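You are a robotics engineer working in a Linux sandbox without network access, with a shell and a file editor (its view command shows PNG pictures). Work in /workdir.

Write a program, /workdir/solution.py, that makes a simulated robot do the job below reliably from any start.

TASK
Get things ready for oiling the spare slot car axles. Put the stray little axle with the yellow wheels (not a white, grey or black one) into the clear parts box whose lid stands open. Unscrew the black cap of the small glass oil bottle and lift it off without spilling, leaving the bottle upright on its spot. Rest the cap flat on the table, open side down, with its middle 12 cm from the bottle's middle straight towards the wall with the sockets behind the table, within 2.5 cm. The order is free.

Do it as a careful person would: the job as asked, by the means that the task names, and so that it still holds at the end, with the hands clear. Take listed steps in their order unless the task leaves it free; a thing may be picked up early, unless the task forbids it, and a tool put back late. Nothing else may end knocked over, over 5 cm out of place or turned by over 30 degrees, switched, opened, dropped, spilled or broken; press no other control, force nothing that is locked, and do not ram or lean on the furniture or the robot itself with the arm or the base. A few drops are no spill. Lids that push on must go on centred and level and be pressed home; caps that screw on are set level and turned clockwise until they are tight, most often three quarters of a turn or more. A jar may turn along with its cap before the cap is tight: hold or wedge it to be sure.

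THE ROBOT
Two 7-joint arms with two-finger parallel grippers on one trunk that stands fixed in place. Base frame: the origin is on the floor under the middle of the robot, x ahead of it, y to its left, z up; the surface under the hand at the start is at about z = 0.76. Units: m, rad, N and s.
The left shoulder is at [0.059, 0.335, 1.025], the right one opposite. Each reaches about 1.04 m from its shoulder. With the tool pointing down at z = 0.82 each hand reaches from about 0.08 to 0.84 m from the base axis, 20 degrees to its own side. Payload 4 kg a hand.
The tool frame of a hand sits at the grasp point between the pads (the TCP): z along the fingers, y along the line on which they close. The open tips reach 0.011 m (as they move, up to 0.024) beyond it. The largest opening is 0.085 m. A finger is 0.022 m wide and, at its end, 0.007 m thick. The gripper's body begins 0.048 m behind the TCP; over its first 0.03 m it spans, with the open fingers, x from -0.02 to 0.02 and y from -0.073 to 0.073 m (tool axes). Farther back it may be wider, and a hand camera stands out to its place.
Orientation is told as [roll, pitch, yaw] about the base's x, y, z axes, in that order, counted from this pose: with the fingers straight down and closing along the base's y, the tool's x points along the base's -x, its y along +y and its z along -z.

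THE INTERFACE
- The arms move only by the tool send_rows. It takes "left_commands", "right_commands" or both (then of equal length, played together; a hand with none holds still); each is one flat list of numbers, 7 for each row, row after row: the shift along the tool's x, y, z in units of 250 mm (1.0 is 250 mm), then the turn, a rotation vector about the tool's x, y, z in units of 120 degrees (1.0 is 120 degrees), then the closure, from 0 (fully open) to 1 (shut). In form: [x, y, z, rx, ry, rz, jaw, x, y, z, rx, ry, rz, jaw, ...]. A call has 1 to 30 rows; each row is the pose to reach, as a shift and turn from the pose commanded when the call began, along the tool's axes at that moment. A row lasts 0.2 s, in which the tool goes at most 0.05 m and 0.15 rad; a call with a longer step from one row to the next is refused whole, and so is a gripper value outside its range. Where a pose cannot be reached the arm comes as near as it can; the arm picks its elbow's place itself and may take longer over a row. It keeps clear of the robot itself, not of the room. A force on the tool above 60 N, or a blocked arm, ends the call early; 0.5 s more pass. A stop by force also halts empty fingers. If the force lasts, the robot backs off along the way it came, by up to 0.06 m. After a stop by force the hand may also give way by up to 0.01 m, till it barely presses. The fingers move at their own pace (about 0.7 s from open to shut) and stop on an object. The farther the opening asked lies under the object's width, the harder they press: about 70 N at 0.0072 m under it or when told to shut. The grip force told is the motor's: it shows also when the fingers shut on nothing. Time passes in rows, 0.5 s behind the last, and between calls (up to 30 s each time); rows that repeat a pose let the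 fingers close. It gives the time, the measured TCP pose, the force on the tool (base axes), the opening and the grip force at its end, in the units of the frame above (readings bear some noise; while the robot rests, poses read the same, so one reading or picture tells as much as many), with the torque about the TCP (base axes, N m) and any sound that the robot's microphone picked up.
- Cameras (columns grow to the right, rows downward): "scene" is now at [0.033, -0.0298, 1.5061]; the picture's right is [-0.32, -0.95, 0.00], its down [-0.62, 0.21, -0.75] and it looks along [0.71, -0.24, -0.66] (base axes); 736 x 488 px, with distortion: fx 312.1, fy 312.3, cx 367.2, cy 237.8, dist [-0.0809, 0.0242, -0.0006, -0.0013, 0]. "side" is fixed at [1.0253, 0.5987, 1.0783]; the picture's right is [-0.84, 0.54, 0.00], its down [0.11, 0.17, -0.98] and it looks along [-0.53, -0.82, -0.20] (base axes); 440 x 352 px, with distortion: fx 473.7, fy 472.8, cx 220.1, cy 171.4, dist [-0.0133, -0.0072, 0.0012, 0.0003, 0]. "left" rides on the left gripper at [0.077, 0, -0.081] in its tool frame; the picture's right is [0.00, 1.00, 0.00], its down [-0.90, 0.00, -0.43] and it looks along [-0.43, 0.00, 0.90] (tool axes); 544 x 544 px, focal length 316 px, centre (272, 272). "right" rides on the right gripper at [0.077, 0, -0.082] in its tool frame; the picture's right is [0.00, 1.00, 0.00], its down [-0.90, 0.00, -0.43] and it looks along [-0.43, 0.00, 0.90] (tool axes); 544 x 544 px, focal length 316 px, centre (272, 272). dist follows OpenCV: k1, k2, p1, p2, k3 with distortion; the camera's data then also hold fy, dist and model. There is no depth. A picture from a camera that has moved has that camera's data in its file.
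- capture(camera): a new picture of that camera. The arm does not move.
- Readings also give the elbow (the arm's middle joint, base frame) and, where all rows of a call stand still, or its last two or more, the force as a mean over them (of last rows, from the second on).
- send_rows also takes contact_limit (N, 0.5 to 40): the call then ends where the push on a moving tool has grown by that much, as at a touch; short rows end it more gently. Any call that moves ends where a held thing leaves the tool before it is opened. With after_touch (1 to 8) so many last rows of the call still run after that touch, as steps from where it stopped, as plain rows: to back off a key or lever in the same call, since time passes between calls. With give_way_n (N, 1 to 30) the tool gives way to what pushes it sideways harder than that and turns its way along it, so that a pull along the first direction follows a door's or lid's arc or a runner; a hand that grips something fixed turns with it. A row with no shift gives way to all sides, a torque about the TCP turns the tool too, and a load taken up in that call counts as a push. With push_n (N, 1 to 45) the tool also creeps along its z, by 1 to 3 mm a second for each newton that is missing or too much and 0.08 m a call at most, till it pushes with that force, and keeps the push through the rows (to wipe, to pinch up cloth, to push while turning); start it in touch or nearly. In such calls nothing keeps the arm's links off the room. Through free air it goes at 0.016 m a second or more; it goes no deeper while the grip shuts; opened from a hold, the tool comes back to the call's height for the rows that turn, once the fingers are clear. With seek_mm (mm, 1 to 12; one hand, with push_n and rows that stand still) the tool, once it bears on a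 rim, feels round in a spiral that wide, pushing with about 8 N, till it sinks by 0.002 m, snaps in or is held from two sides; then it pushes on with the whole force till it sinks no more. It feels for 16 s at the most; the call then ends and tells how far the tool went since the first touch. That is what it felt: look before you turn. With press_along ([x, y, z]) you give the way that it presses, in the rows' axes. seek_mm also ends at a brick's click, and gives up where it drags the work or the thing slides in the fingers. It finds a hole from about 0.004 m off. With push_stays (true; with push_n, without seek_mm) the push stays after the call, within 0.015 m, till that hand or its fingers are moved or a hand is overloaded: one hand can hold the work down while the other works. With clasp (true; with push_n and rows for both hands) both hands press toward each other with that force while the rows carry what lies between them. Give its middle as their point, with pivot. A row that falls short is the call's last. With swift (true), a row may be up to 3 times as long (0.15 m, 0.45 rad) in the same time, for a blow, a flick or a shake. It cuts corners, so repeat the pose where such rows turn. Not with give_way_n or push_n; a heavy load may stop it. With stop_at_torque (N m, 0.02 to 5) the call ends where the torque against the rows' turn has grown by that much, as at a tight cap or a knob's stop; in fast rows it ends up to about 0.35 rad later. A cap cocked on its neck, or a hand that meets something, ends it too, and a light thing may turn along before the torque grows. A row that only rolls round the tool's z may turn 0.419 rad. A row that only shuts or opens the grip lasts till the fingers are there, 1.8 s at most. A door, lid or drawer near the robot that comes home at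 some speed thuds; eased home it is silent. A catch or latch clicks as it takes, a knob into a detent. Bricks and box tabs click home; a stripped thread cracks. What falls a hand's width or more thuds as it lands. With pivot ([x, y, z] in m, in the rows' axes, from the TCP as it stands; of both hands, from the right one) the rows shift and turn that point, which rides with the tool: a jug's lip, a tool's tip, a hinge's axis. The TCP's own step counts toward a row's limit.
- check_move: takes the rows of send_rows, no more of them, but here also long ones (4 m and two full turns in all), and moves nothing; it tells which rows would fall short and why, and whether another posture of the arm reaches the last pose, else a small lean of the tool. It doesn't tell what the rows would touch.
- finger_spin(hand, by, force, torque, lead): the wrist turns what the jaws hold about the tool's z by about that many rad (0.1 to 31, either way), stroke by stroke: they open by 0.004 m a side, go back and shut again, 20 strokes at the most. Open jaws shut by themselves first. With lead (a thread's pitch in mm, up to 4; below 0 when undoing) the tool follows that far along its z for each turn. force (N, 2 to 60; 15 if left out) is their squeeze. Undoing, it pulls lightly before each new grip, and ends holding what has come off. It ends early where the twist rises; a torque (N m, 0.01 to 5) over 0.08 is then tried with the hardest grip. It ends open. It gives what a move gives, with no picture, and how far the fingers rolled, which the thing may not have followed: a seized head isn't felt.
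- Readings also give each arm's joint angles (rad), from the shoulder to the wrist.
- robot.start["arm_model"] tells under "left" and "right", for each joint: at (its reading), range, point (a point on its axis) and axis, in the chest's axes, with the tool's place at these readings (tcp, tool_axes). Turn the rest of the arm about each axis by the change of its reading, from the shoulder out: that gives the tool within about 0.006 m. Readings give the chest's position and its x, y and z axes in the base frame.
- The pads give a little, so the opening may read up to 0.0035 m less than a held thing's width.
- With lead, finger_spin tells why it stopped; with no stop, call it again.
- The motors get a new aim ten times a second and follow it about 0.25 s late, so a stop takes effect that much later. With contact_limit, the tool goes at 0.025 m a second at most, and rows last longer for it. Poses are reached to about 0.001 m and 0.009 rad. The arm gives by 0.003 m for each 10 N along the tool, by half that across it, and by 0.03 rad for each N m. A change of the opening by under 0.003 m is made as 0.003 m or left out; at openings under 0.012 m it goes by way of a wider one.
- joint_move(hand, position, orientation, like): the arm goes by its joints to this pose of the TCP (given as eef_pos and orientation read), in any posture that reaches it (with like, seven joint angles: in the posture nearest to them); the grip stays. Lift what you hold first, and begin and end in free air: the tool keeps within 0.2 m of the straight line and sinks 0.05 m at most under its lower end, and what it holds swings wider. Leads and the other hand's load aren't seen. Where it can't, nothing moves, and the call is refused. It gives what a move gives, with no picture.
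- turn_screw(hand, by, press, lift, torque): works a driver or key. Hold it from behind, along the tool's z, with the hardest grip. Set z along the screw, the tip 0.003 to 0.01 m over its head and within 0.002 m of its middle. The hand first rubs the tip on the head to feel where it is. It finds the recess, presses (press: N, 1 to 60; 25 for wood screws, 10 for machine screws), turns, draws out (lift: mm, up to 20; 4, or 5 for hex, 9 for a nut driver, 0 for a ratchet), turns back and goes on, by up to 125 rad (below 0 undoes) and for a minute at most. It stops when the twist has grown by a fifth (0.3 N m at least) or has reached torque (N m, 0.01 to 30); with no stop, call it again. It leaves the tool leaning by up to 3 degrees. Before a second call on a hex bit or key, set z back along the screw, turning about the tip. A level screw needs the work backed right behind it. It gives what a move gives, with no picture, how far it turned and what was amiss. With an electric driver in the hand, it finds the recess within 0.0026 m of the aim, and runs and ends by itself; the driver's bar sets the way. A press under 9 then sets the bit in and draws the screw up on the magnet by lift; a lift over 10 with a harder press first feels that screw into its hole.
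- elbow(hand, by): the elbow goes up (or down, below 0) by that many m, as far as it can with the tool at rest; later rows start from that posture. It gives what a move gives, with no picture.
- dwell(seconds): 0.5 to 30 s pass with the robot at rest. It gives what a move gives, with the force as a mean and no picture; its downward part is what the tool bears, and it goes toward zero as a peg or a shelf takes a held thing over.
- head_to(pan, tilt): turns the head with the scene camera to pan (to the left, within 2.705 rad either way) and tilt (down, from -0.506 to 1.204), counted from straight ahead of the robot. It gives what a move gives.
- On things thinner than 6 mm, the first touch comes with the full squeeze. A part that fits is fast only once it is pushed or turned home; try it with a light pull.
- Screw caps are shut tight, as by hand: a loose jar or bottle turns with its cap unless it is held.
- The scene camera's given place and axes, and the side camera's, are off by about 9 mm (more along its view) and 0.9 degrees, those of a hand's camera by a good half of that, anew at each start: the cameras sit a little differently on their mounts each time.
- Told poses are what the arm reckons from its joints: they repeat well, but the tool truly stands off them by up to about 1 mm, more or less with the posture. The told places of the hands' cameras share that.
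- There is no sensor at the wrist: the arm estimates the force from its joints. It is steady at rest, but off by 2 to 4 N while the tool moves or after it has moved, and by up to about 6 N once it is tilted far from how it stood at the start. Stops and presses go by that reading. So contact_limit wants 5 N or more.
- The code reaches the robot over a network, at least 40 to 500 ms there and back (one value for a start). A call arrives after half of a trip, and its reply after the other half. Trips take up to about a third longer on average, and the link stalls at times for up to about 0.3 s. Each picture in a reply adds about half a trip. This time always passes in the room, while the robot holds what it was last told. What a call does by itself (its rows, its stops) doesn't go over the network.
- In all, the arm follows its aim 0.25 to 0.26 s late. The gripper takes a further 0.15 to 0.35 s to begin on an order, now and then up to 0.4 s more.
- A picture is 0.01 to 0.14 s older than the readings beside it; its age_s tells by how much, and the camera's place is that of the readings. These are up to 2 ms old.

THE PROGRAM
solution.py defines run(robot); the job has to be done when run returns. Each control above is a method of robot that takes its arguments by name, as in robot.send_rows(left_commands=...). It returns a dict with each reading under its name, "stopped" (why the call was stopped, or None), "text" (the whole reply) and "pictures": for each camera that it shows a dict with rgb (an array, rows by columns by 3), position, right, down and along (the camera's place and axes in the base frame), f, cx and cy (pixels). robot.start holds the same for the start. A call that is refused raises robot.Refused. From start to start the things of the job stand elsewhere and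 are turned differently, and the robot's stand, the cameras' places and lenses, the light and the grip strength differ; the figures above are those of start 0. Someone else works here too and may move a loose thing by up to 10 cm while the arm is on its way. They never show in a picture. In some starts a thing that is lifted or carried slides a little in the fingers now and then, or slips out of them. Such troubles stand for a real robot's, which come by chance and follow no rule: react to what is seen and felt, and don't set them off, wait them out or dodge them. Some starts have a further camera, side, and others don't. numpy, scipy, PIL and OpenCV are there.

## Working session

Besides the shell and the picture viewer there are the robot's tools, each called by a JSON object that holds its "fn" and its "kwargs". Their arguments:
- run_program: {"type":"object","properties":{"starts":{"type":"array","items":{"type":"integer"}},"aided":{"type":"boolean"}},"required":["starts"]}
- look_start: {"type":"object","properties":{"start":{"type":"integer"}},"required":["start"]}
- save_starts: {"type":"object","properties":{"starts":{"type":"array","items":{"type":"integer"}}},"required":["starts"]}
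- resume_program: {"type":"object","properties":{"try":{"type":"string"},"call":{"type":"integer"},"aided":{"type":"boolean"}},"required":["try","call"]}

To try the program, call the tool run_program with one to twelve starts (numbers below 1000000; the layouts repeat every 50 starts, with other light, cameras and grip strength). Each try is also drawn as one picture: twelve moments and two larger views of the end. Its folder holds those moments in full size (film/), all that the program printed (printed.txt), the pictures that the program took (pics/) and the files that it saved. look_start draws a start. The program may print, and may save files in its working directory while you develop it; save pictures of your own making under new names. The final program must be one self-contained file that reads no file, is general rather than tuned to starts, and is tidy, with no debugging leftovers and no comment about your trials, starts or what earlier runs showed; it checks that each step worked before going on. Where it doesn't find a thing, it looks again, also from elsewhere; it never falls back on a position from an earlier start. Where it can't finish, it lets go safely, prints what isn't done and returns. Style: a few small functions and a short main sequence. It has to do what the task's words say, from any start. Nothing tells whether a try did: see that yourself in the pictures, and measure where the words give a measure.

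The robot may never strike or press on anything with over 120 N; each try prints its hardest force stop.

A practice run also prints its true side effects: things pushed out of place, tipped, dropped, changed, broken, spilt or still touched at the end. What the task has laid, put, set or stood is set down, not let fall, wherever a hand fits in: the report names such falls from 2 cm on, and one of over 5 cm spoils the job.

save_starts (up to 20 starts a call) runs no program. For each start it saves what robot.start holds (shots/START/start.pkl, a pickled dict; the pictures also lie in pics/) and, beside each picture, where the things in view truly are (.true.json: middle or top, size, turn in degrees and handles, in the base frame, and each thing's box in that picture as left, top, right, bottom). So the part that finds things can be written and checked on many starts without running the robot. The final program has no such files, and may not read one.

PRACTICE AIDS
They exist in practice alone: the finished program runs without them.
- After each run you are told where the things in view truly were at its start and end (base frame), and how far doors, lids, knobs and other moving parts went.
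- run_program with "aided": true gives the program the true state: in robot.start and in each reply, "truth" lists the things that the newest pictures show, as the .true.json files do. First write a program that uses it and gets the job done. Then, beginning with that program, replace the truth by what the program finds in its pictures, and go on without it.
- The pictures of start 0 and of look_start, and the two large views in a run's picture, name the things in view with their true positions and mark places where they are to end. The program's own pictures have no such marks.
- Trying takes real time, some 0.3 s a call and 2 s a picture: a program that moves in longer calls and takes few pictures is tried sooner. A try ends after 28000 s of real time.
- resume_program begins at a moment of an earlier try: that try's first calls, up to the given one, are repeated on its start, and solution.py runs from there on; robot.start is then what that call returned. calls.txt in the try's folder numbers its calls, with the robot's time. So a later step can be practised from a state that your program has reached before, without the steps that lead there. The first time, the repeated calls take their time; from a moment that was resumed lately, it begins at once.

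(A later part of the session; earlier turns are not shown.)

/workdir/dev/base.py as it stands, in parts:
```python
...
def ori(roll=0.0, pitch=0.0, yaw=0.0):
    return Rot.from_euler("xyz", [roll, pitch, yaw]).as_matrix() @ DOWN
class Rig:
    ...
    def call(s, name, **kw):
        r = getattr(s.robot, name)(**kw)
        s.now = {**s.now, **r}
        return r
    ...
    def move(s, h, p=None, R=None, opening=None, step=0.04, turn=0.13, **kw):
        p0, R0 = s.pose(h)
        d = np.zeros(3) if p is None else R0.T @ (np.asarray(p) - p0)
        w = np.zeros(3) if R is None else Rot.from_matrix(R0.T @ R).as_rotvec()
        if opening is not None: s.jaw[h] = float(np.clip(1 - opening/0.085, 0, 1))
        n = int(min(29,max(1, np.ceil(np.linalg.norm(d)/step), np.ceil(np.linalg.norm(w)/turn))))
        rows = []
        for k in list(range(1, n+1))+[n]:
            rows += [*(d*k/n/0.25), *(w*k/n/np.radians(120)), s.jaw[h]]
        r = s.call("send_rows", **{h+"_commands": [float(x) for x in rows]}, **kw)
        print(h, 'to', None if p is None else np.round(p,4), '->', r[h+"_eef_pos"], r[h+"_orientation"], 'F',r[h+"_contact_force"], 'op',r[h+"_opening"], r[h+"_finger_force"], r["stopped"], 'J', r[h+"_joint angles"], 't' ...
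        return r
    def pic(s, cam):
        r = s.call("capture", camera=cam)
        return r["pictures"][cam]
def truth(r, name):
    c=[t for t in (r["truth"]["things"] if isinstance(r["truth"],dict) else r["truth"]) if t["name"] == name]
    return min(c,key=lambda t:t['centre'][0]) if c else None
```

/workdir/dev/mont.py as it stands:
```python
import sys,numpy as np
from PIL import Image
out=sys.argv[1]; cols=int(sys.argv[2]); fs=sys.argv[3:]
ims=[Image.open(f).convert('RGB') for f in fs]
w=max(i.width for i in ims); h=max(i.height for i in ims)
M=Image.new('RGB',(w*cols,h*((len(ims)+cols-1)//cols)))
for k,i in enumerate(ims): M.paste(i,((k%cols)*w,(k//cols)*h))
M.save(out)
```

```bash
cd /workdir; R=runs/004_start0; ls $R $R/pics | tr '\n' ' '; head -8 $R/printed.txt; python3 - <<'E'
import pickle,glob,cv2,numpy as np
s=pickle.load(open('runs/004_start0/seen.pkl','rb'))
for t in sorted(s.values(),key=lambda t:t.get('centre',[0,0])[1]): print(t['name'],t.get('centre'),t.get('size'),t.get('foot_top_z'))
fs=sorted(glob.glob('runs/004_start0/pics/*right.png'))[1:6]
ims=[cv2.imread(f) for f in fs]
a=cv2.resize(ims[1][110:400,72:472],None,fx=2.72,fy=2.72,interpolation=cv2.INTER_CUBIC)
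b=np.hstack([ims[0],ims[4]])
cv2.imwrite('dev/m.png',np.vstack([a,b]))
E
```

```text
runs/004_start0: calls.txt film film.png pics printed.txt seen.pkl solution.py  runs/004_start0/pics: 000_left.json 000_left.png 000_right.json 000_right.png 000_scene.json 000_scene.png 000_side.json 000_side.png 007_right.json 007_right.png 009_right.json 009_right.png 011_right.json 011_right.png 013_right.json 013_right.png 016_right.json 016_right.png 017_side.json 017_side.png 023_right.json 023_right.png 027_right.json 027_right.png 031_left.json 031_left.png 032_side.json 032_side.png 034_left.json 034_left.png 035_side.json 035_side.png 036_right.json 036_right.png 039_scene.json 039_scene.png 041_left.json 041_left.png 042_side.json 042_side.png 043_right.json 043_right.png left to [0.45 0.35 1.05] -> [0.4503, 0.35, 1.05] [0.0, -0.002, 0.0] F [0.0, -1.5, -0.5] op 0.085 0.0 None J [-0.71, 0.314, -0.88, 1.593, 0.246, 1.349, 2.943] t 1.8 []
right to None -> [0.504, -0.2006, 1.0514] [-0.002, -0.004, -1.569] F [0.5, -1.3, 1.4] op 0.085 0.0 None J [-0.058, 0.426, -0.534, 1.36, 0.216, 1.415, 1.103] t 5.3 []
right to None -> [0.5044, -0.2011, 1.0516] [-0.002, 0.0, -3.128] F [-1.9, 0.0, 0.9] op 0.085 0.0 None J [0.15, 0.382, -0.194, 1.37, 0.072, 1.395, -0.328] t 8.6 []
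right to [ 0.799 -0.003  0.89 ] -> [0.7988, -0.0011, 0.8906] [0.0, 0.7, -3.119] F [0.1, 0.2, 0.2] op 0.085 0.1 None J [0.595, 0.967, 0.129, 1.056, 0.445, 0.55, -0.846] t 11.6 []
right to [ 0.799 -0.003  0.82 ] -> [0.7988, -0.0034, 0.82] [-0.003, 0.7, -3.129] F [-1.2, 1.2, -0.5] op 0.085 0.0 None J [0.618, 1.059, 0.18, 1.101, 0.49, 0.422, -0.956] t 13.2 []
right to [ 0.809 -0.038  0.81 ] -> [0.809, -0.0387, 0.8097] [0.002, 0.697, -3.124] F [0.0, 0.1, -0.9] op 0.085 0.0 None J [0.56, 1.059, 0.171, 1.143, 0.496, 0.365, -0.92] t 14.6 []
right to [0.809 0.032 0.81 ] -> [0.8087, 0.0328, 0.8102] [0.0, 0.697, -3.124] F [-0.5, 0.0, 0.9] op 0.085 0.1 None J [0.641, 1.141, 0.164, 0.941, 0.463, 0.518, -0.939] t 16.3 []
right to [ 0.739 -0.003  0.8  ] -> [0.7399, -0.0045, 0.7993] [-0.004, 1.135, -3.131] F [0.1, 0.4, 0.4] op 0.085 0.0 None J [1.285, 1.457, 1.143, 1.613, 0.192, -0.269, -1.532] t 19.2 []
front axle [0.525, -0.274, 0.764] [0.032, 0.008, 0.008] [0.759, 0.768]
motor armature [0.824, -0.051, 0.769] [0.023, 0.009, 0.009] [0.76, 0.779]
motor armature [0.81, -0.047, 0.765] [0.023, 0.009, 0.009] [0.759, 0.771]
motor armature [0.816, -0.045, 0.774] [0.023, 0.009, 0.009] [0.768, 0.78]
box divider [0.814, -0.037, 0.771] [0.001, 0.03, 0.019] [0.761, 0.781]
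motor magnet [0.806, -0.033, 0.765] [0.009, 0.004, 0.008] [0.761, 0.769]
motor magnet [0.82, -0.031, 0.772] [0.009, 0.004, 0.008] [0.769, 0.776]
motor magnet [0.816, -0.03, 0.772] [0.009, 0.004, 0.008] [0.769, 0.776]
motor magnet [0.816, -0.03, 0.765] [0.009, 0.004, 0.008] [0.761, 0.769]
motor magnet [0.812, -0.022, 0.772] [0.009, 0.004, 0.008] [0.768, 0.776]
motor magnet [0.813, -0.018, 0.772] [0.009, 0.004, 0.008] [0.769, 0.776]
box divider [0.816, -0.013, 0.771] [0.001, 0.027, 0.019] [0.761, 0.781]
parts box [0.829, -0.003, 0.77] [0.135, 0.066, 0.021] [0.76, 0.781]
work table front strip None [1.8, 0.24] None
box divider [0.816, 0.012, 0.771] [0.001, 0.027, 0.019] [0.761, 0.781]
motor bulkhead [0.816, 0.02, 0.766] [0.021, 0.011, 0.009] [0.76, 0.772]
front axle [0.836, 0.03, 0.776] [0.032, 0.008, 0.008] [0.77, 0.781]
motor end bell [0.817, 0.031, 0.773] [0.011, 0.022, 0.007] [0.77, 0.777]
motor bulkhead [0.816, 0.031, 0.765] [0.021, 0.011, 0.009] [0.761, 0.77]
box divider [0.814, 0.037, 0.771] [0.001, 0.03, 0.019] [0.761, 0.781]
bright pickup shoe [0.818, 0.041, 0.766] [0.018, 0.004, 0.004] [0.762, 0.77]
worn pickup shoe [0.821, 0.047, 0.767] [0.018, 0.004, 0.004] [0.764, 0.771]
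tarnished pickup shoe [0.812, 0.051, 0.767] [0.018, 0.004, 0.004] [0.763, 0.77]
worn pickup shoe [0.821, 0.051, 0.767] [0.018, 0.004, 0.004] [0.764, 0.769]
tarnished pickup shoe [0.814, 0.055, 0.769] [0.018, 0.004, 0.004] [0.766, 0.773]
axle oil bottle [0.54, 0.08, 0.8] [0.032, 0.032, 0.08] [0.76, 0.84]
lid [0.54, 0.08, 0.834] [0.024, 0.024, 0.018] [0.825, 0.843]
```

View /workdir/dev/m.png

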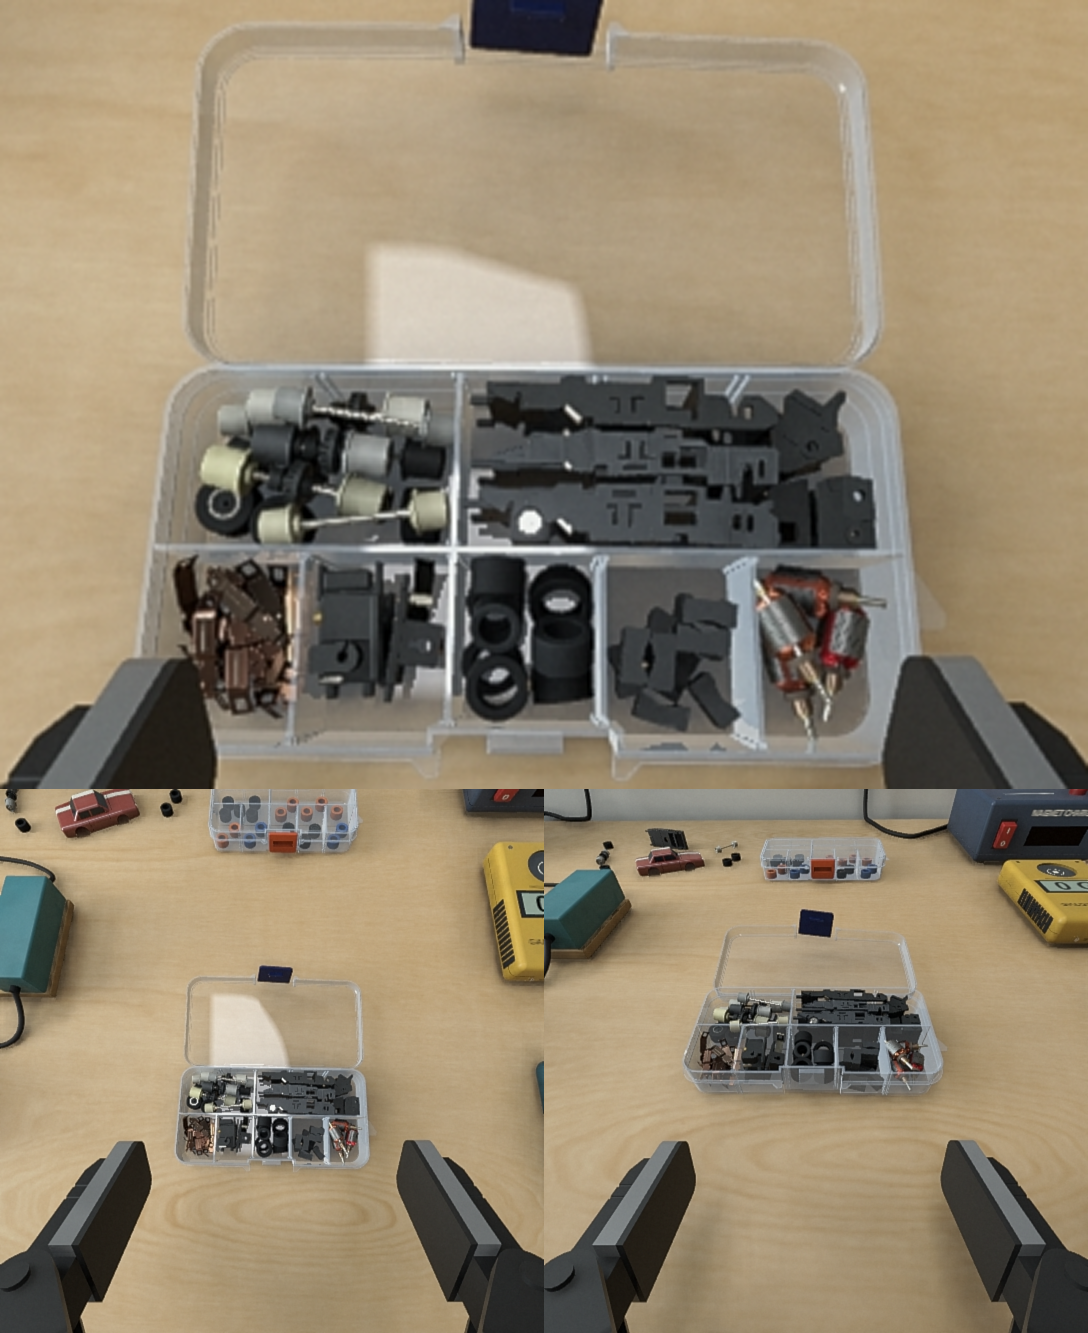

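```bash
cd /workdir; cat >> dev/base.py <<'E'
D=np.radians
def aim(h,t=0): return ori(0,D(t),D(h+180))
E
cat dev/base.py - > solution.py <<'E'
def run(robot):
    g = Rig(robot)
    ax = truth(robot.start, "front axle"); bx = truth(robot.start, "parts box"); bt = truth(robot.start, "axle oil bottle")
    a = np.array(ax["centre"]); b = np.array(bx["centre"]); c = np.array(bt["centre"])
    g.move("left", [0.5,0.3,1.0],aim(-90)); g.move("left", None,aim(0,25));g.pic("left")
    g.move("right", None, aim(90)); g.move("right", a+[0,0,0.06], aim(0),opening=0.05); g.pic("right")
    g.move("right", a+[0.004,0,0.025], aim(0))
    r=g.move("right", a+[0.004,0,0.010], aim(0),step=0.001,contact_limit=6); print(r['text'][-300:])
    g.move("right", [*(a+[0.004,0,0])[:2],0.7845], aim(0)); g.pic("right")
    g.move("right", opening=0.026); g.pic("right")
    g.move("right", a+[0,0,0.06]); g.pic("right")
    R=aim(0,35)
    held=np.array([-0.004,0,0.0205])
    goal=b+[0.016,-0.026,0.02]
    g.move("right", goal+[0,0,0.03]-R@held, R); g.pic("right")
    r=g.move("right", goal-[0,0,0.012]-R@held, R,step=0.002,contact_limit=5); g.pic("right"); g.pic("side")
    print(truth(g.now,"front axle"))
    g.move("right", opening=0.04); g.pic("right")
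    g.move("right", goal+[0,0,0.06]-R@held, R); g.pic("right")
    print([t for t in g.now['truth'] if t['name'] in('front axle','parts box')])
    g.move("right", c+[0,-0.2,0.15], aim(75,40),opening=0.085)
    R=aim(75,74)
    g.move("right", c+[0,-0.15,0.10], R)
    h=c-[0,0,0.015]
    g.move("right", h-R[:,2]*0.07, R)
    g.move("right", h-R[:,2]*0.008, R,step=0.015); g.pic("right")
    g.move("right", None,None,opening=0.04)
    g.move("right", None,None,opening=0.022); g.pic("right")
    L=aim(75)
    g.move("left", c+[0,0.1,0.2], L)
    g.move("left", c+[0,0,0.10], L, opening=0.045); g.pic("left"); g.pic("side")
    g.move("left", c+[0,0,0.052], L,step=0.01); g.pic("left"); g.pic("side"); g.pic("right")
    robot.head_to(pan=0.15,tilt=0.9); g.pic("scene")
    for sg in (1,-1):
        rows=[]
        for k in range(1,16): rows+=[0,0,0,0,0,sg*k*10/120,g.jaw['left']]
        print(robot.check_move(left_commands=rows)['text'])
    r=g.call("finger_spin",hand="left",by=-10,force=30,torque=1.5,lead=-3)
    print(r["text"]); g.pic("left"); g.pic("side"); g.pic("right")
E
```

```text
(no output)
```

{"fn": "run_program", "kwargs": {"starts": [0], "aided": true}}

```text
start 0: the program ran to its end; ended at 97 s after 47 calls; force stops 0; side effects: axle oil is still touched; axle oil/cap is still touched; picture: runs/005_start0/film.png
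truly, at the start (base frame, m): front axle middle [0.525, -0.274, 0.764], turned 90.0 degrees; parts box middle [0.829, -0.003, 0.77], turned -90.0 degrees; axle oil bottle middle [0.54, 0.08, 0.8], turned -90.0 degrees; lid middle [0.54, 0.08, 0.834], turned -90.0 degrees; work table front strip top [0.575, 0.0, 0.76], turned -90.0 degrees; throttle plunger middle [0.822, 0.27, 0.81], slid to -0.0 (shut 0.0, open 0.013); scorched armature middle [0.799, -0.268, 0.768], turned -98.0 degrees; split tyre middle [0.805, -0.235, 0.767], turned -90.0 degrees; speed controller middle [0.83, 0.27, 0.779], turned -90.0 degrees; tarnished pickup shoe middle [0.814, 0.059, 0.764], turned -6.0 degrees; tarnished pickup shoe middle [0.822, 0.059, 0.77], turned -1.0 degrees; box divider middle [0.814, 0.037, 0.771], turned -90.0 degrees; parts tray middle [0.825, -0.27, 0.767], turned -90.0 degrees; motor end bell middle [0.817, 0.031, 0.773], turned -87.0 degrees; motor bulkhead middle [0.816, 0.031, 0.765], turned -3.0 degrees; slot car tyre middle [0.808, 0.005, 0.771], turned -75.0 degrees
truly, at the end (base frame, m): front axle middle [0.845, -0.03, 0.784], turned 90.0 degrees; parts box middle [0.829, -0.003, 0.77], turned -90.0 degrees; axle oil bottle middle [0.542, 0.079, 0.8], turned -90.0 degrees; lid middle [0.542, 0.08, 0.844], turned -1.0 degrees; work table front strip top [0.575, 0.0, 0.76], turned -90.0 degrees; tarnished pickup shoe middle [0.814, 0.056, 0.769], turned 3.0 degrees; tarnished pickup shoe middle [0.811, 0.051, 0.767], turned -171.0 degrees; tarnished pickup shoe middle [0.814, 0.059, 0.764], turned -6.0 degrees; slot car tyre middle [0.807, 0.005, 0.771], turned -75.0 degrees; box divider middle [0.814, 0.037, 0.771], turned -90.0 degrees;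 motor bulkhead middle [0.816, 0.031, 0.765], turned -3.0 degrees; bright pickup shoe middle [0.818, 0.041, 0.766], turned 3.0 degrees; slot car tyre middle [0.808, -0.006, 0.767], turned -83.0 degrees; slot car tyre middle [0.811, 0.006, 0.764], turned -20.0 degrees; motor end bell middle [0.817, 0.031, 0.773], turned -87.0 degrees; motor bulkhead middle [0.815, 0.02, 0.766], turned -6.0 degrees
truly, parts that move: throttle plunger slides from 0 (shut) to 13 (open) mm: -0 at the start, -0 to -0 on the way, -0 at the end; purple car rear wheels turns from 0 (shut) to 360 (open) degrees: 0 at the start, 0 to 0 on the way, 0 at the end; purple car front wheels turns from 0 (shut) to 360 (open) degrees: 0 at the start, 0 to 0 on the way, 0 at the end
.803, 0.298, 0.574, 0.859] t 38.2 []
right to [ 0.54 -0.07  0.9 ] -> [0.5397, -0.0691, 0.9004] [-0.031, 1.295, -1.86] F [-2.6, 0.7, 4.6] op 0.085 0.1 None J [-0.808, 1.534, -1.347, 1.974, 0.452, 0.15, 1.201] t 40.1 []
right to [0.5226 0.015  0.8043] -> [0.5224, 0.015, 0.803] [-0.011, 1.295, -1.838] F [-0.3, 0.6, 4.8] op 0.085 0.2 None J [-0.592, 1.7, -1.182, 1.95, 0.545, -0.11, 1.267] t 41.7 []
right to [0.538  0.0726 0.7872] -> [0.5391, 0.0718, 0.7881] [0.012, 1.278, -1.826] F [-1.4, -0.5, 5.7] op 0.085 0.0 None J [-0.424, 1.693, -1.164, 1.852, 0.517, -0.192, 1.241] t 43.6 []
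right to None -> [0.5383, 0.0723, 0.7885] [0.012, 1.281, -1.822] F [-0.8, 0.3, 7.2] op 0.0398 0.0 None J [-0.426, 1.698, -1.168, 1.852, 0.52, -0.188, 1.241] t 45.6 []
right to None -> [0.5387, 0.0722, 0.7886] [0.01, 1.283, -1.831] F [-0.5, 0.5, 6.2] op 0.0308 69.1 None J [-0.424, 1.696, -1.164, 1.855, 0.517, -0.201, 1.241] t 47.7 []
left to [0.54 0.18 1.  ] -> [0.5405, 0.1803, 0.9998] [0.002, 0.001, -1.835] F [-0.7, -1.4, -1.1] op 0.085 0.0 None J [0.337, 0.494, 0.061, 1.353, -0.03, 1.293, -1.583] t 51.1 []
left to [0.54 0.08 0.9 ] -> [0.5397, 0.0793, 0.8999] [-0.003, 0.004, -1.826] F [0.5, -1.1, -0.2] op 0.0452 0.1 None J [0.513, 0.674, 0.056, 1.374, -0.037, 1.1, -1.768] t 52.8 []
left to [0.54  0.08  0.852] -> [0.5399, 0.0801, 0.8519] [-0.004, -0.007, -1.834] F [0.5, -0.7, 0.7] op 0.0452 0.1 None J [0.503, 0.731, 0.051, 1.435, -0.049, 0.979, -1.745] t 55.2 []
every row is in reach
left hand would fall short: row 13, 14, 15 (row 13: joint 7 at its end (1 is at the shoulder); short by 0.0 m and 0.105 rad; another posture of the arm reaches the last pose)
time_s: 96.4
left_eef_pos: [0.5418, 0.0797, 0.862]
left_orientation: [0.007, -0.005, -0.262]
left_contact_force: [-0.4, -1.4, 0.4]
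left_moment: [0.23, 0.09, -0.09]
left_opening: 0.0238
left_finger_force: 69.5
left_joint angles: [0.885, 0.806, 0.737, 1.442, -0.564, 1.108, -2.93]
left_elbow: [0.26, 0.0971, 1.313]
right_eef_pos: [0.5394, 0.0713, 0.7888]
right_orientation: [0.016, 1.276, -1.822]
right_contact_force: [-1.3, 1.3, 3.4]
right_moment: [-0.11, -0.25, -0.04]
right_opening: 0.0308
right_finger_force: 69.1
right_joint angles: [-0.424, 1.688, -1.162, 1.854, 0.517, -0.194, 1.237]
right_elbow: [0.438, -0.5112, 0.981]
chest position: [-0.0, -0.0, 1.0249]
chest axes: [[1.0, 0.0, 0.0], [0.0, 1.0, 0.0], [0.0, 0.0, 1.0]]
head pan, tilt: [0.15, 0.901]
fingers rolled: -7.854
strokes: 4
stopped: it has come off its thread and is still held
```

```bash
cd /workdir; R=runs/005_start0; head -24 $R/printed.txt | cut -c1-420; ls $R/pics/*.png | tr '\n' ' ' | sed 's#runs/005_start0/pics/##g'; F=($(ls $R/pics/*right.png)); S=($(ls $R/pics/*side.png)); L=($(ls $R/pics/*left.png)); python3 dev/mont.py dev/m.png 3 ${F[3]} ${F[6]} ${F[8]} ${S[3]} ${L[-1]} ${F[-1]}
```

```text
left to [0.5 0.3 1. ] -> [0.5002, 0.2999, 1.0006] [0.0, 0.0, 1.571] F [0.7, -0.6, 0.1] op 0.085 0.1 None J [-0.243, 0.393, -0.443, 1.559, 0.176, 1.229, 1.34] t 3.4 []
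left to None -> [0.4999, 0.3, 1.0003] [0.002, 0.436, 3.14] F [0.6, -1.5, 0.8] op 0.085 0.1 None J [-0.079, 0.105, -0.185, 2.012, 0.106, 0.593, -0.175] t 6.9 []
right to None -> [0.5045, -0.2005, 1.051] [-0.003, -0.002, -1.569] F [-0.2, -2.1, 0.6] op 0.085 0.1 None J [-0.058, 0.429, -0.534, 1.356, 0.216, 1.417, 1.103] t 10.7 []
right to [ 0.525 -0.274  0.824] -> [0.5255, -0.2743, 0.824] [0.002, 0.004, 3.14] F [0.1, -0.9, 0.1] op 0.0503 0.1 None J [0.068, 0.644, -0.073, 1.74, 0.066, 0.756, -0.178] t 14.2 []
right to [ 0.529 -0.274  0.789] -> [0.5284, -0.2735, 0.7891] [-0.002, 0.0, 3.14] F [0.8, -1.0, 0.8] op 0.0503 0.1 None J [0.07, 0.714, -0.07, 1.751, 0.07, 0.679, -0.178] t 15.5 []
right to [ 0.529 -0.274  0.774] -> [0.5294, -0.2737, 0.7813] [-0.002, 0.0, 3.14] F [0.2, -0.9, 1.9] op 0.0503 0.3 stopped in row 12 (right hand): the force on the tool changed by as much as was asked; the commanded pose now lies on the row's line, as far along as the tool got J [0.072, 0.731, -0.068, 1.752, 0.07, 0.661, -0.178] t 18.6 []
014]
chest position: [-0.0, -0.0, 1.0249]
chest axes: [[1.0, 0.0, 0.0], [0.0, 1.0, 0.0], [0.0, 0.0, 1.0]]
head pan, tilt: [-0.323, 0.717]
stopped in row 12 (right hand): the force on the tool changed by as much as was asked; the commanded pose now lies on the row's line, as far along as the tool got
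right to [ 0.529  -0.274   0.7845] -> [0.5289, -0.2739, 0.7847] [-0.002, 0.0, 3.14] F [-1.2, -1.1, 0.4] op 0.0503 0.0 None J [0.07, 0.723, -0.068, 1.752, 0.07, 0.668, -0.176] t 19.7 []
right to None -> [0.5289, -0.2739, 0.7846] [-0.002, 0.0, 3.14] F [-1.1, -1.0, 0.3] op 0.032 40.6 None J [0.07, 0.724, -0.068, 1.752, 0.07, 0.668, -0.176] t 21.7 []
right to [ 0.525 -0.274  0.824] -> [0.5246, -0.2737, 0.8242] [-0.002, 0.0, 3.14] F [0.1, -1.4, -0.4] op 0.032 40.6 None J [0.066, 0.644, -0.075, 1.74, 0.063, 0.759, -0.173] t 23.0 []
right to [ 0.8365 -0.029   0.8391] -> [0.8352, -0.0276, 0.8379] [-0.002, 0.609, -3.141] F [1.0, -0.6, 0.7] op 0.032 40.8 None J [0.532, 1.117, 0.194, 0.841, 0.168, 0.651, -0.6] t 26.3 []
right to [ 0.8365 -0.029   0.7971] -> [0.8369, -0.0292, 0.8041] [-0.004, 0.613, -3.14] F [0.2, 0.3, 3.2] op 0.032 40.9 stopped in row 20 (right hand): the force on the tool changed by as much as was asked; the commanded pose now lies on the row's line, as far along as the tool got J [0.534, 1.162, 0.202, 0.859, 0.168, 0.586, -0.616] t 31.3 []
{'name': 'front axle', 'centre': [0.845, -0.029, 0.785], 'size': [0.032, 0.008, 0.008], 'yaw': 90.0, 'tilt': 50, 'foot_top_z': [0.779, 0.79]}
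right to None -> [0.8369, -0.0292, 0.8041] [0.007, 0.611, -3.134] F [1.3, -0.4, 1.4] op 0.041 0.0 None J [0.538, 1.166, 0.206, 0.85, 0.171, 0.6, -0.618] t 33.3 []
right to [ 0.8365 -0.029   0.8691] -> [0.8363, -0.0297, 0.8691] [-0.002, 0.611, -3.14] F [0.9, -0.3, 1.7] op 0.041 0.2 None J [0.525, 1.082, 0.185, 0.819, 0.162, 0.705, -0.576] t 34.8 []
[{'name': 'front axle', 'centre': [0.845, -0.03, 0.784], 'size': [0.032, 0.008, 0.008], 'yaw': 90.0, 'tilt': 45, 'foot_top_z': [0.779, 0.79]}, {'name': 'parts box', 'centre': [0.829, -0.003, 0.77], 'size': [0.135, 0.066, 0.021], 'yaw': -90.0, 'tilt': 0, 'foot_top_z': [0.76, 0.781]}]
right to [ 0.54 -0.12  0.95] -> [0.5396, -0.1194, 0.9504] [0.009, 0.695, -1.833] F [-0.3, 0.5, 2.9] op 0.085 0.1 None J [-0.665, 0.827, -1.201, 1.803, 0.298, 0.574, 0.859] t 38.2 []
right to [ 0.54 -0.07  0.9 ] -> [0.5397, -0.0691, 0.9004] [-0.031, 1.295, -1.86] F [-2.6, 0.7, 4.6] op 0.085 0.1 None J [-0.808, 1.534, -1.347, 1.974, 0.452, 0.15, 1.201] t 40.1 []
right to [0.5226 0.015  0.8043] -> [0.5224, 0.015, 0.803] [-0.011, 1.295, -1.838] F [-0.3, 0.6, 4.8] op 0.085 0.2 None J [-0.592, 1.7, -1.182, 1.95, 0.545, -0.11, 1.267] t 41.7 []
right to [0.538  0.0726 0.7872] -> [0.5391, 0.0718, 0.7881] [0.012, 1.278, -1.826] F [-1.4, -0.5, 5.7] op 0.085 0.0 None J [-0.424, 1.693, -1.164, 1.852, 0.517, -0.192, 1.241] t 43.6 []
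000_left.png 000_right.png 000_scene.png 000_side.png 004_left.png 008_right.png 013_right.png 015_right.png 017_right.png 020_right.png 022_right.png 024_side.png 026_right.png 028_right.png 035_right.png 038_right.png 042_left.png 043_side.png 045_left.png 046_side.png 047_right.png 050_scene.png 055_left.png 056_side.png 057_right.png 
```

View /workdir/dev/m.png

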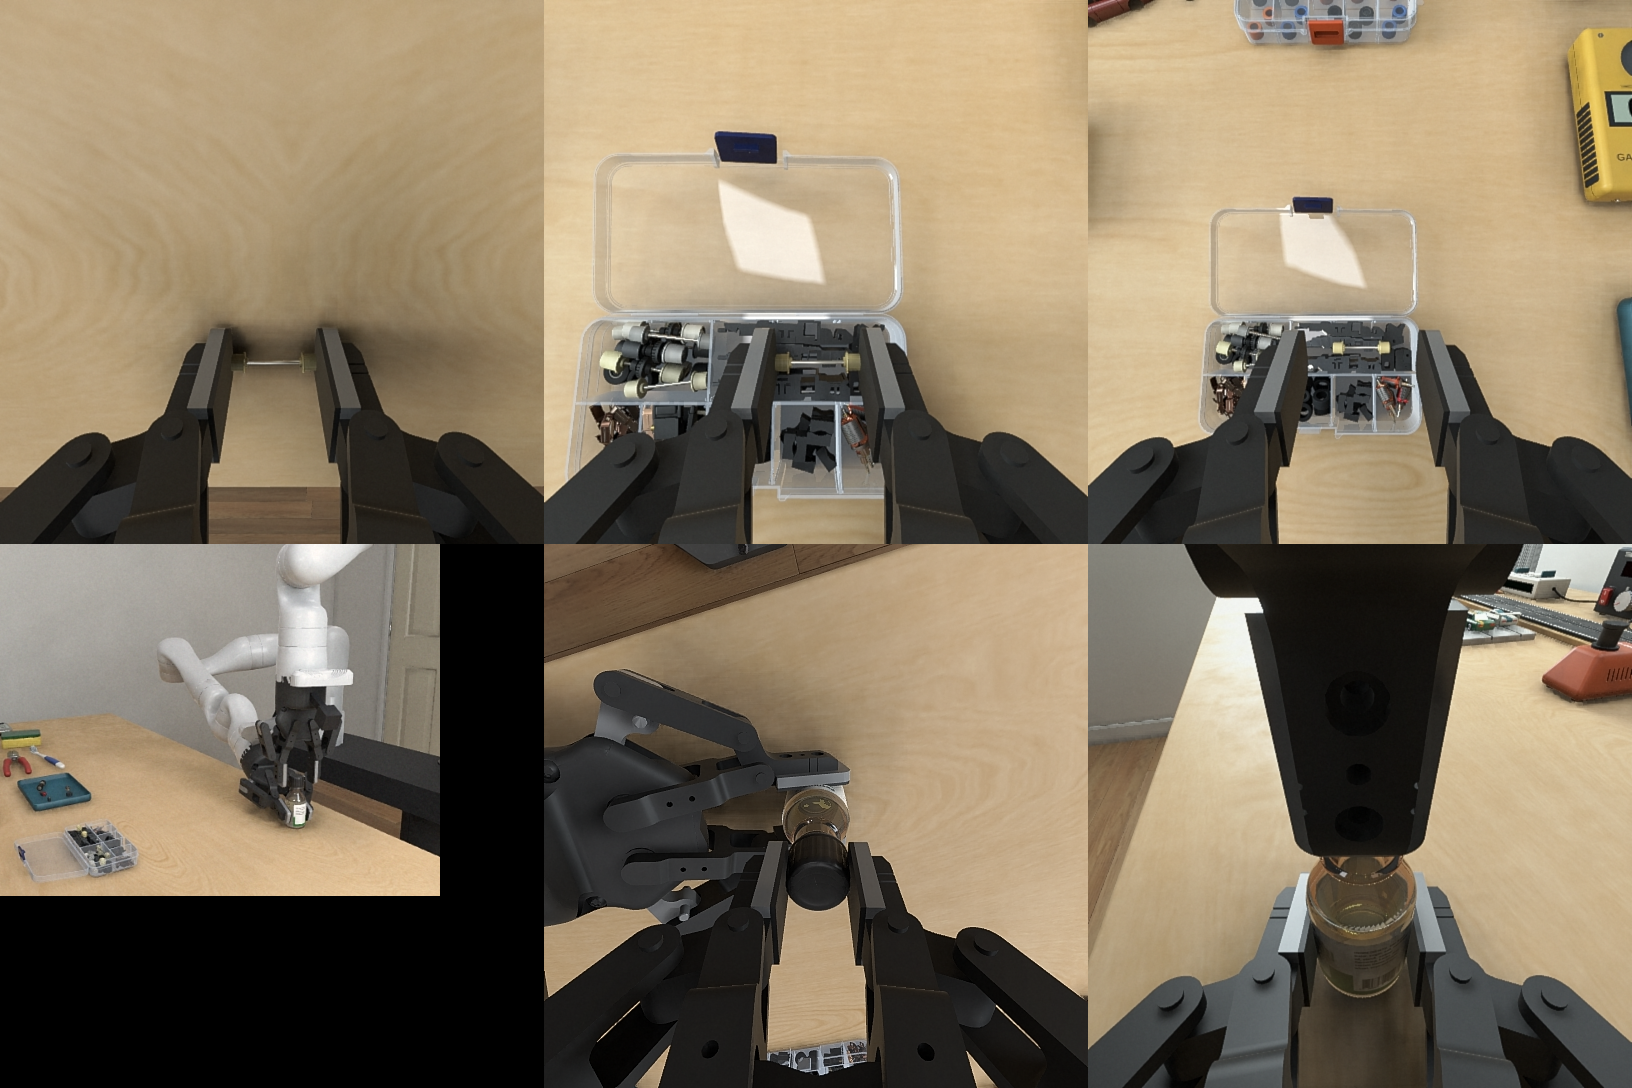

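```bash
cd /workdir; cat dev/base.py - > solution.py <<'E'
SPOTS={0:(0.016,0.036),1:(0.009,0.038),3:(0.023,0.038),4:(0.016,0.044),5:(0.012,0.032),12:(0.019,0.032),13:(0.016,-0.043),16:(0.008,-0.04),19:(0.026,0.044),20:(-0.012,-0.024)}
def run(robot):
    g = Rig(robot)
    ax = truth(robot.start, "front axle"); bx = truth(robot.start, "parts box"); bt = truth(robot.start, "axle oil bottle")
    a = np.array(ax["centre"]); b = np.array(bx["centre"]); c = np.array(bt["centre"])
    s=[k for k in SPOTS if pickle.load(open(f'/workdir/shots/{k}/start.pkl','rb'))['left_eef_pos']==robot.start['left_eef_pos']][0]
    h=(ax['yaw']+90+60)%180-60
    g.move("left", [0.4,0.35,1.05])
    g.move("right", None, aim(90)); R=aim(h); held=np.array([-0.006,0,0.0205])
    g.move("right", a+[0,0,0.1], R,opening=0.045)
    g.move("right", a-R@held+[0,0,0.01]);g.move("right", a-R@held)
    g.move("right", opening=0.027)
    g.move("right", a+[0,0,0.06])
    R=aim(0,30)
    goal=b+[*SPOTS[s],0.0185]
    g.move("right", goal+[0,0,0.02]-R@held, R)
    r=g.move("right", goal-R@held, R,step=0.004,contact_limit=5)
    g.move("right", opening=0.04)
    g.move("right", goal+[0,0,0.03]-R@held, R)
    g.move("right", goal+[-0.04,0,0.03]-R@held, R); g.pic("right")
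    print('\n'*2000,SPOTS[s])
E
sed -i "s/print('\\\\n'\*2000,SPOTS\[s\])/print(SPOTS[s])/; s/^        print(h, 'to'/        if r['stopped']: print(h, 'to'/" solution.py; tail -2 solution.py
```

```text
    g.move("right", goal+[-0.04,0,0.03]-R@held, R); g.pic("right")
    print(SPOTS[s])
```

{"fn": "run_program", "kwargs": {"starts": [0,1,3], "aided": true}}

```text
start 0: the program ran to its end; ended at 24 s after 13 calls; force stops 0; side effects: none; picture: runs/006_start0/film.png
truly, at the start (base frame, m): front axle middle [0.525, -0.274, 0.764], turned 90.0 degrees; parts box middle [0.829, -0.003, 0.77], turned -90.0 degrees; axle oil bottle middle [0.54, 0.08, 0.8], turned -90.0 degrees; lid middle [0.54, 0.08, 0.834], turned -90.0 degrees; work table front strip top [0.575, 0.0, 0.76], turned -90.0 degrees; throttle plunger middle [0.822, 0.27, 0.81], slid to -0.0 (shut 0.0, open 0.013); scorched armature middle [0.799, -0.268, 0.768], turned -98.0 degrees; split tyre middle [0.805, -0.235, 0.767], turned -90.0 degrees; speed controller middle [0.83, 0.27, 0.779], turned -90.0 degrees; tarnished pickup shoe middle [0.814, 0.059, 0.764], turned -6.0 degrees; tarnished pickup shoe middle [0.822, 0.059, 0.77], turned -1.0 degrees; box divider middle [0.814, 0.037, 0.771], turned -90.0 degrees; parts tray middle [0.825, -0.27, 0.767], turned -90.0 degrees; motor end bell middle [0.817, 0.031, 0.773], turned -87.0 degrees; motor bulkhead middle [0.816, 0.031, 0.765], turned -3.0 degrees; slot car tyre middle [0.808, 0.005, 0.771], turned -75.0 degrees
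truly, at the end (base frame, m): front axle middle [0.844, 0.032, 0.776], turned 88.0 degrees; parts box middle [0.829, -0.003, 0.77], turned -90.0 degrees; axle oil bottle middle [0.54, 0.08, 0.8], turned -90.0 degrees; lid middle [0.54, 0.08, 0.834], turned -90.0 degrees; work table front strip top [0.575, 0.0, 0.76], turned -90.0 degrees; motor end bell middle [0.817, 0.031, 0.773], turned -87.0 degrees; box divider middle [0.814, 0.037, 0.771], turned -90.0 degrees; box divider middle [0.816, 0.012, 0.771], turned -90.0 degrees; front axle middle [0.836, 0.03, 0.776], turned -83.0 degrees; slot car tyre middle [0.808, 0.005, 0.771], turned -75.0 degrees; tarnished pickup shoe middle [0.814, 0.055, 0.769], turned 2.0 degrees; slot car tyre middle [0.819, 0.005, 0.772], turned -91.0 degrees; motor bulkhead middle [0.816, 0.02, 0.766], turned -6.0 degrees; bright pickup shoe middle [0.818, 0.041, 0.766], turned 2.0 degrees; tarnished pickup shoe middle [0.812, 0.051, 0.767], turned -171.0 degrees; tarnished pickup shoe middle [0.811, 0.053, 0.767], turned -115.0 degrees
truly, parts that move: throttle plunger slides from 0 (shut) to 13 (open) mm: -0 at the start, -0 to -0 on the way, -0 at the end
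(0.016, 0.036)

start 1: the program ran to its end; ended at 22 s after 13 calls; force stops 0; side effects: none; picture: runs/006_start1/film.png
truly, at the start (base frame, m): front axle middle [0.638, -0.068, 0.764], turned 137.0 degrees; parts box middle [0.829, -0.053, 0.77], turned -90.0 degrees; axle oil bottle middle [0.54, 0.03, 0.8], turned -90.0 degrees; lid middle [0.54, 0.03, 0.834], turned -90.0 degrees; work table front strip top [0.575, -0.05, 0.76], turned -90.0 degrees; throttle plunger middle [0.822, 0.22, 0.81], slid to -0.0 (shut 0.0, open 0.013); scorched armature middle [0.799, -0.318, 0.768], turned -98.0 degrees; split tyre middle [0.805, -0.285, 0.767], turned -90.0 degrees
truly, at the end (base frame, m): front axle middle [0.841, -0.015, 0.779], turned 97.0 degrees; parts box middle [0.829, -0.053, 0.77], turned -90.0 degrees; axle oil bottle middle [0.54, 0.03, 0.8], turned -90.0 degrees; lid middle [0.54, 0.03, 0.834], turned -90.0 degrees; work table front strip top [0.575, -0.05, 0.76], turned -90.0 degrees; motor end bell middle [0.817, -0.019, 0.773], turned -87.0 degrees; tarnished pickup shoe middle [0.814, 0.005, 0.769], turned 2.0 degrees; box divider middle [0.816, -0.038, 0.771], turned -90.0 degrees; slot car tyre middle [0.808, -0.045, 0.771], turned -75.0 degrees; tarnished pickup shoe middle [0.812, 0.001, 0.767], turned -171.0 degrees; bright pickup shoe middle [0.818, -0.009, 0.766], turned 2.0 degrees; front axle middle [0.836, -0.02, 0.776], turned -83.0 degrees; motor bulkhead middle [0.816, -0.03, 0.766], turned -6.0 degrees; slot car tyre middle [0.819, -0.045, 0.772], turned -91.0 degrees; tarnished pickup shoe middle [0.816, 0.0, 0.767], turned 19.0 degrees; worn pickup shoe middle [0.821, 0.001, 0.767], turned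 50.0 degrees
truly, parts that move: throttle plunger slides from 0 (shut) to 13 (open) mm: -0 at the start, -0 to -0 on the way, -0 at the end
(0.009, 0.038)

start 3: the program ran to its end; ended at 23 s after 13 calls; force stops 0; side effects: none; picture: runs/006_start3/film.png
truly, at the start (base frame, m): front axle middle [0.565, -0.224, 0.764], turned 164.0 degrees; parts box middle [0.829, -0.003, 0.77], turned -90.0 degrees; axle oil bottle middle [0.54, 0.08, 0.8], turned -90.0 degrees; lid middle [0.54, 0.08, 0.834], turned -90.0 degrees; work table front strip top [0.575, 0.0, 0.76], turned -90.0 degrees; throttle plunger middle [0.822, 0.27, 0.81], slid to -0.0 (shut 0.0, open 0.013); speed controller middle [0.83, 0.27, 0.779], turned -90.0 degrees; motor end bell middle [0.817, 0.031, 0.773], turned -87.0 degrees; slot car tyre middle [0.808, 0.005, 0.771], turned -75.0 degrees; motor bulkhead middle [0.816, 0.02, 0.766], turned -6.0 degrees
truly, at the end (base frame, m): front axle middle [0.851, 0.034, 0.778], turned 82.0 degrees; parts box middle [0.829, -0.003, 0.77], turned -90.0 degrees; axle oil bottle middle [0.54, 0.08, 0.8], turned -90.0 degrees; lid middle [0.54, 0.08, 0.834], turned -90.0 degrees; work table front strip top [0.575, 0.0, 0.76], turned -90.0 degrees; motor end bell middle [0.817, 0.031, 0.773], turned -87.0 degrees; box divider middle [0.814, 0.037, 0.771], turned -90.0 degrees; front axle middle [0.836, 0.03, 0.776], turned -83.0 degrees; box divider middle [0.816, 0.012, 0.771], turned -90.0 degrees; tarnished pickup shoe middle [0.814, 0.055, 0.769], turned 2.0 degrees; bright pickup shoe middle [0.818, 0.041, 0.766], turned 2.0 degrees; tarnished pickup shoe middle [0.812, 0.051, 0.767], turned -171.0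 degrees; motor bulkhead middle [0.816, 0.02, 0.766], turned -6.0 degrees; slot car tyre middle [0.819, 0.005, 0.772], turned -91.0 degrees; slot car tyre middle [0.808, 0.005, 0.771], turned -75.0 degrees; worn pickup shoe middle [0.821, 0.051, 0.767], turned 50.0 degrees
truly, parts that move: throttle plunger slides from 0 (shut) to 13 (open) mm: -0 at the start, -0 to -0 on the way, -0 at the end
(0.023, 0.038)
```

```bash
cd /workdir; python3 - <<'E'
import glob,cv2,numpy as np
ims=[cv2.imread(sorted(glob.glob(f'runs/006_start{s}/pics/*right.png'))[-1]) for s in (0,1,3)]
top=np.hstack([cv2.resize(i[160:320,190:350],None,fx=3,fy=3,interpolation=cv2.INTER_CUBIC) for i in ims])
a=cv2.imread('runs/005_start0/pics/004_left.png'); b=cv2.imread('runs/005_start0/pics/008_right.png')
bot=np.hstack([cv2.resize(a,(480,480)),cv2.resize(a[300:540,0:240],None,fx=2,fy=2),cv2.resize(b[300:540,60:300],None,fx=2,fy=2)])
cv2.imwrite('dev/m.png',np.vstack([top,bot]))
E
```

```text
(no output)
```

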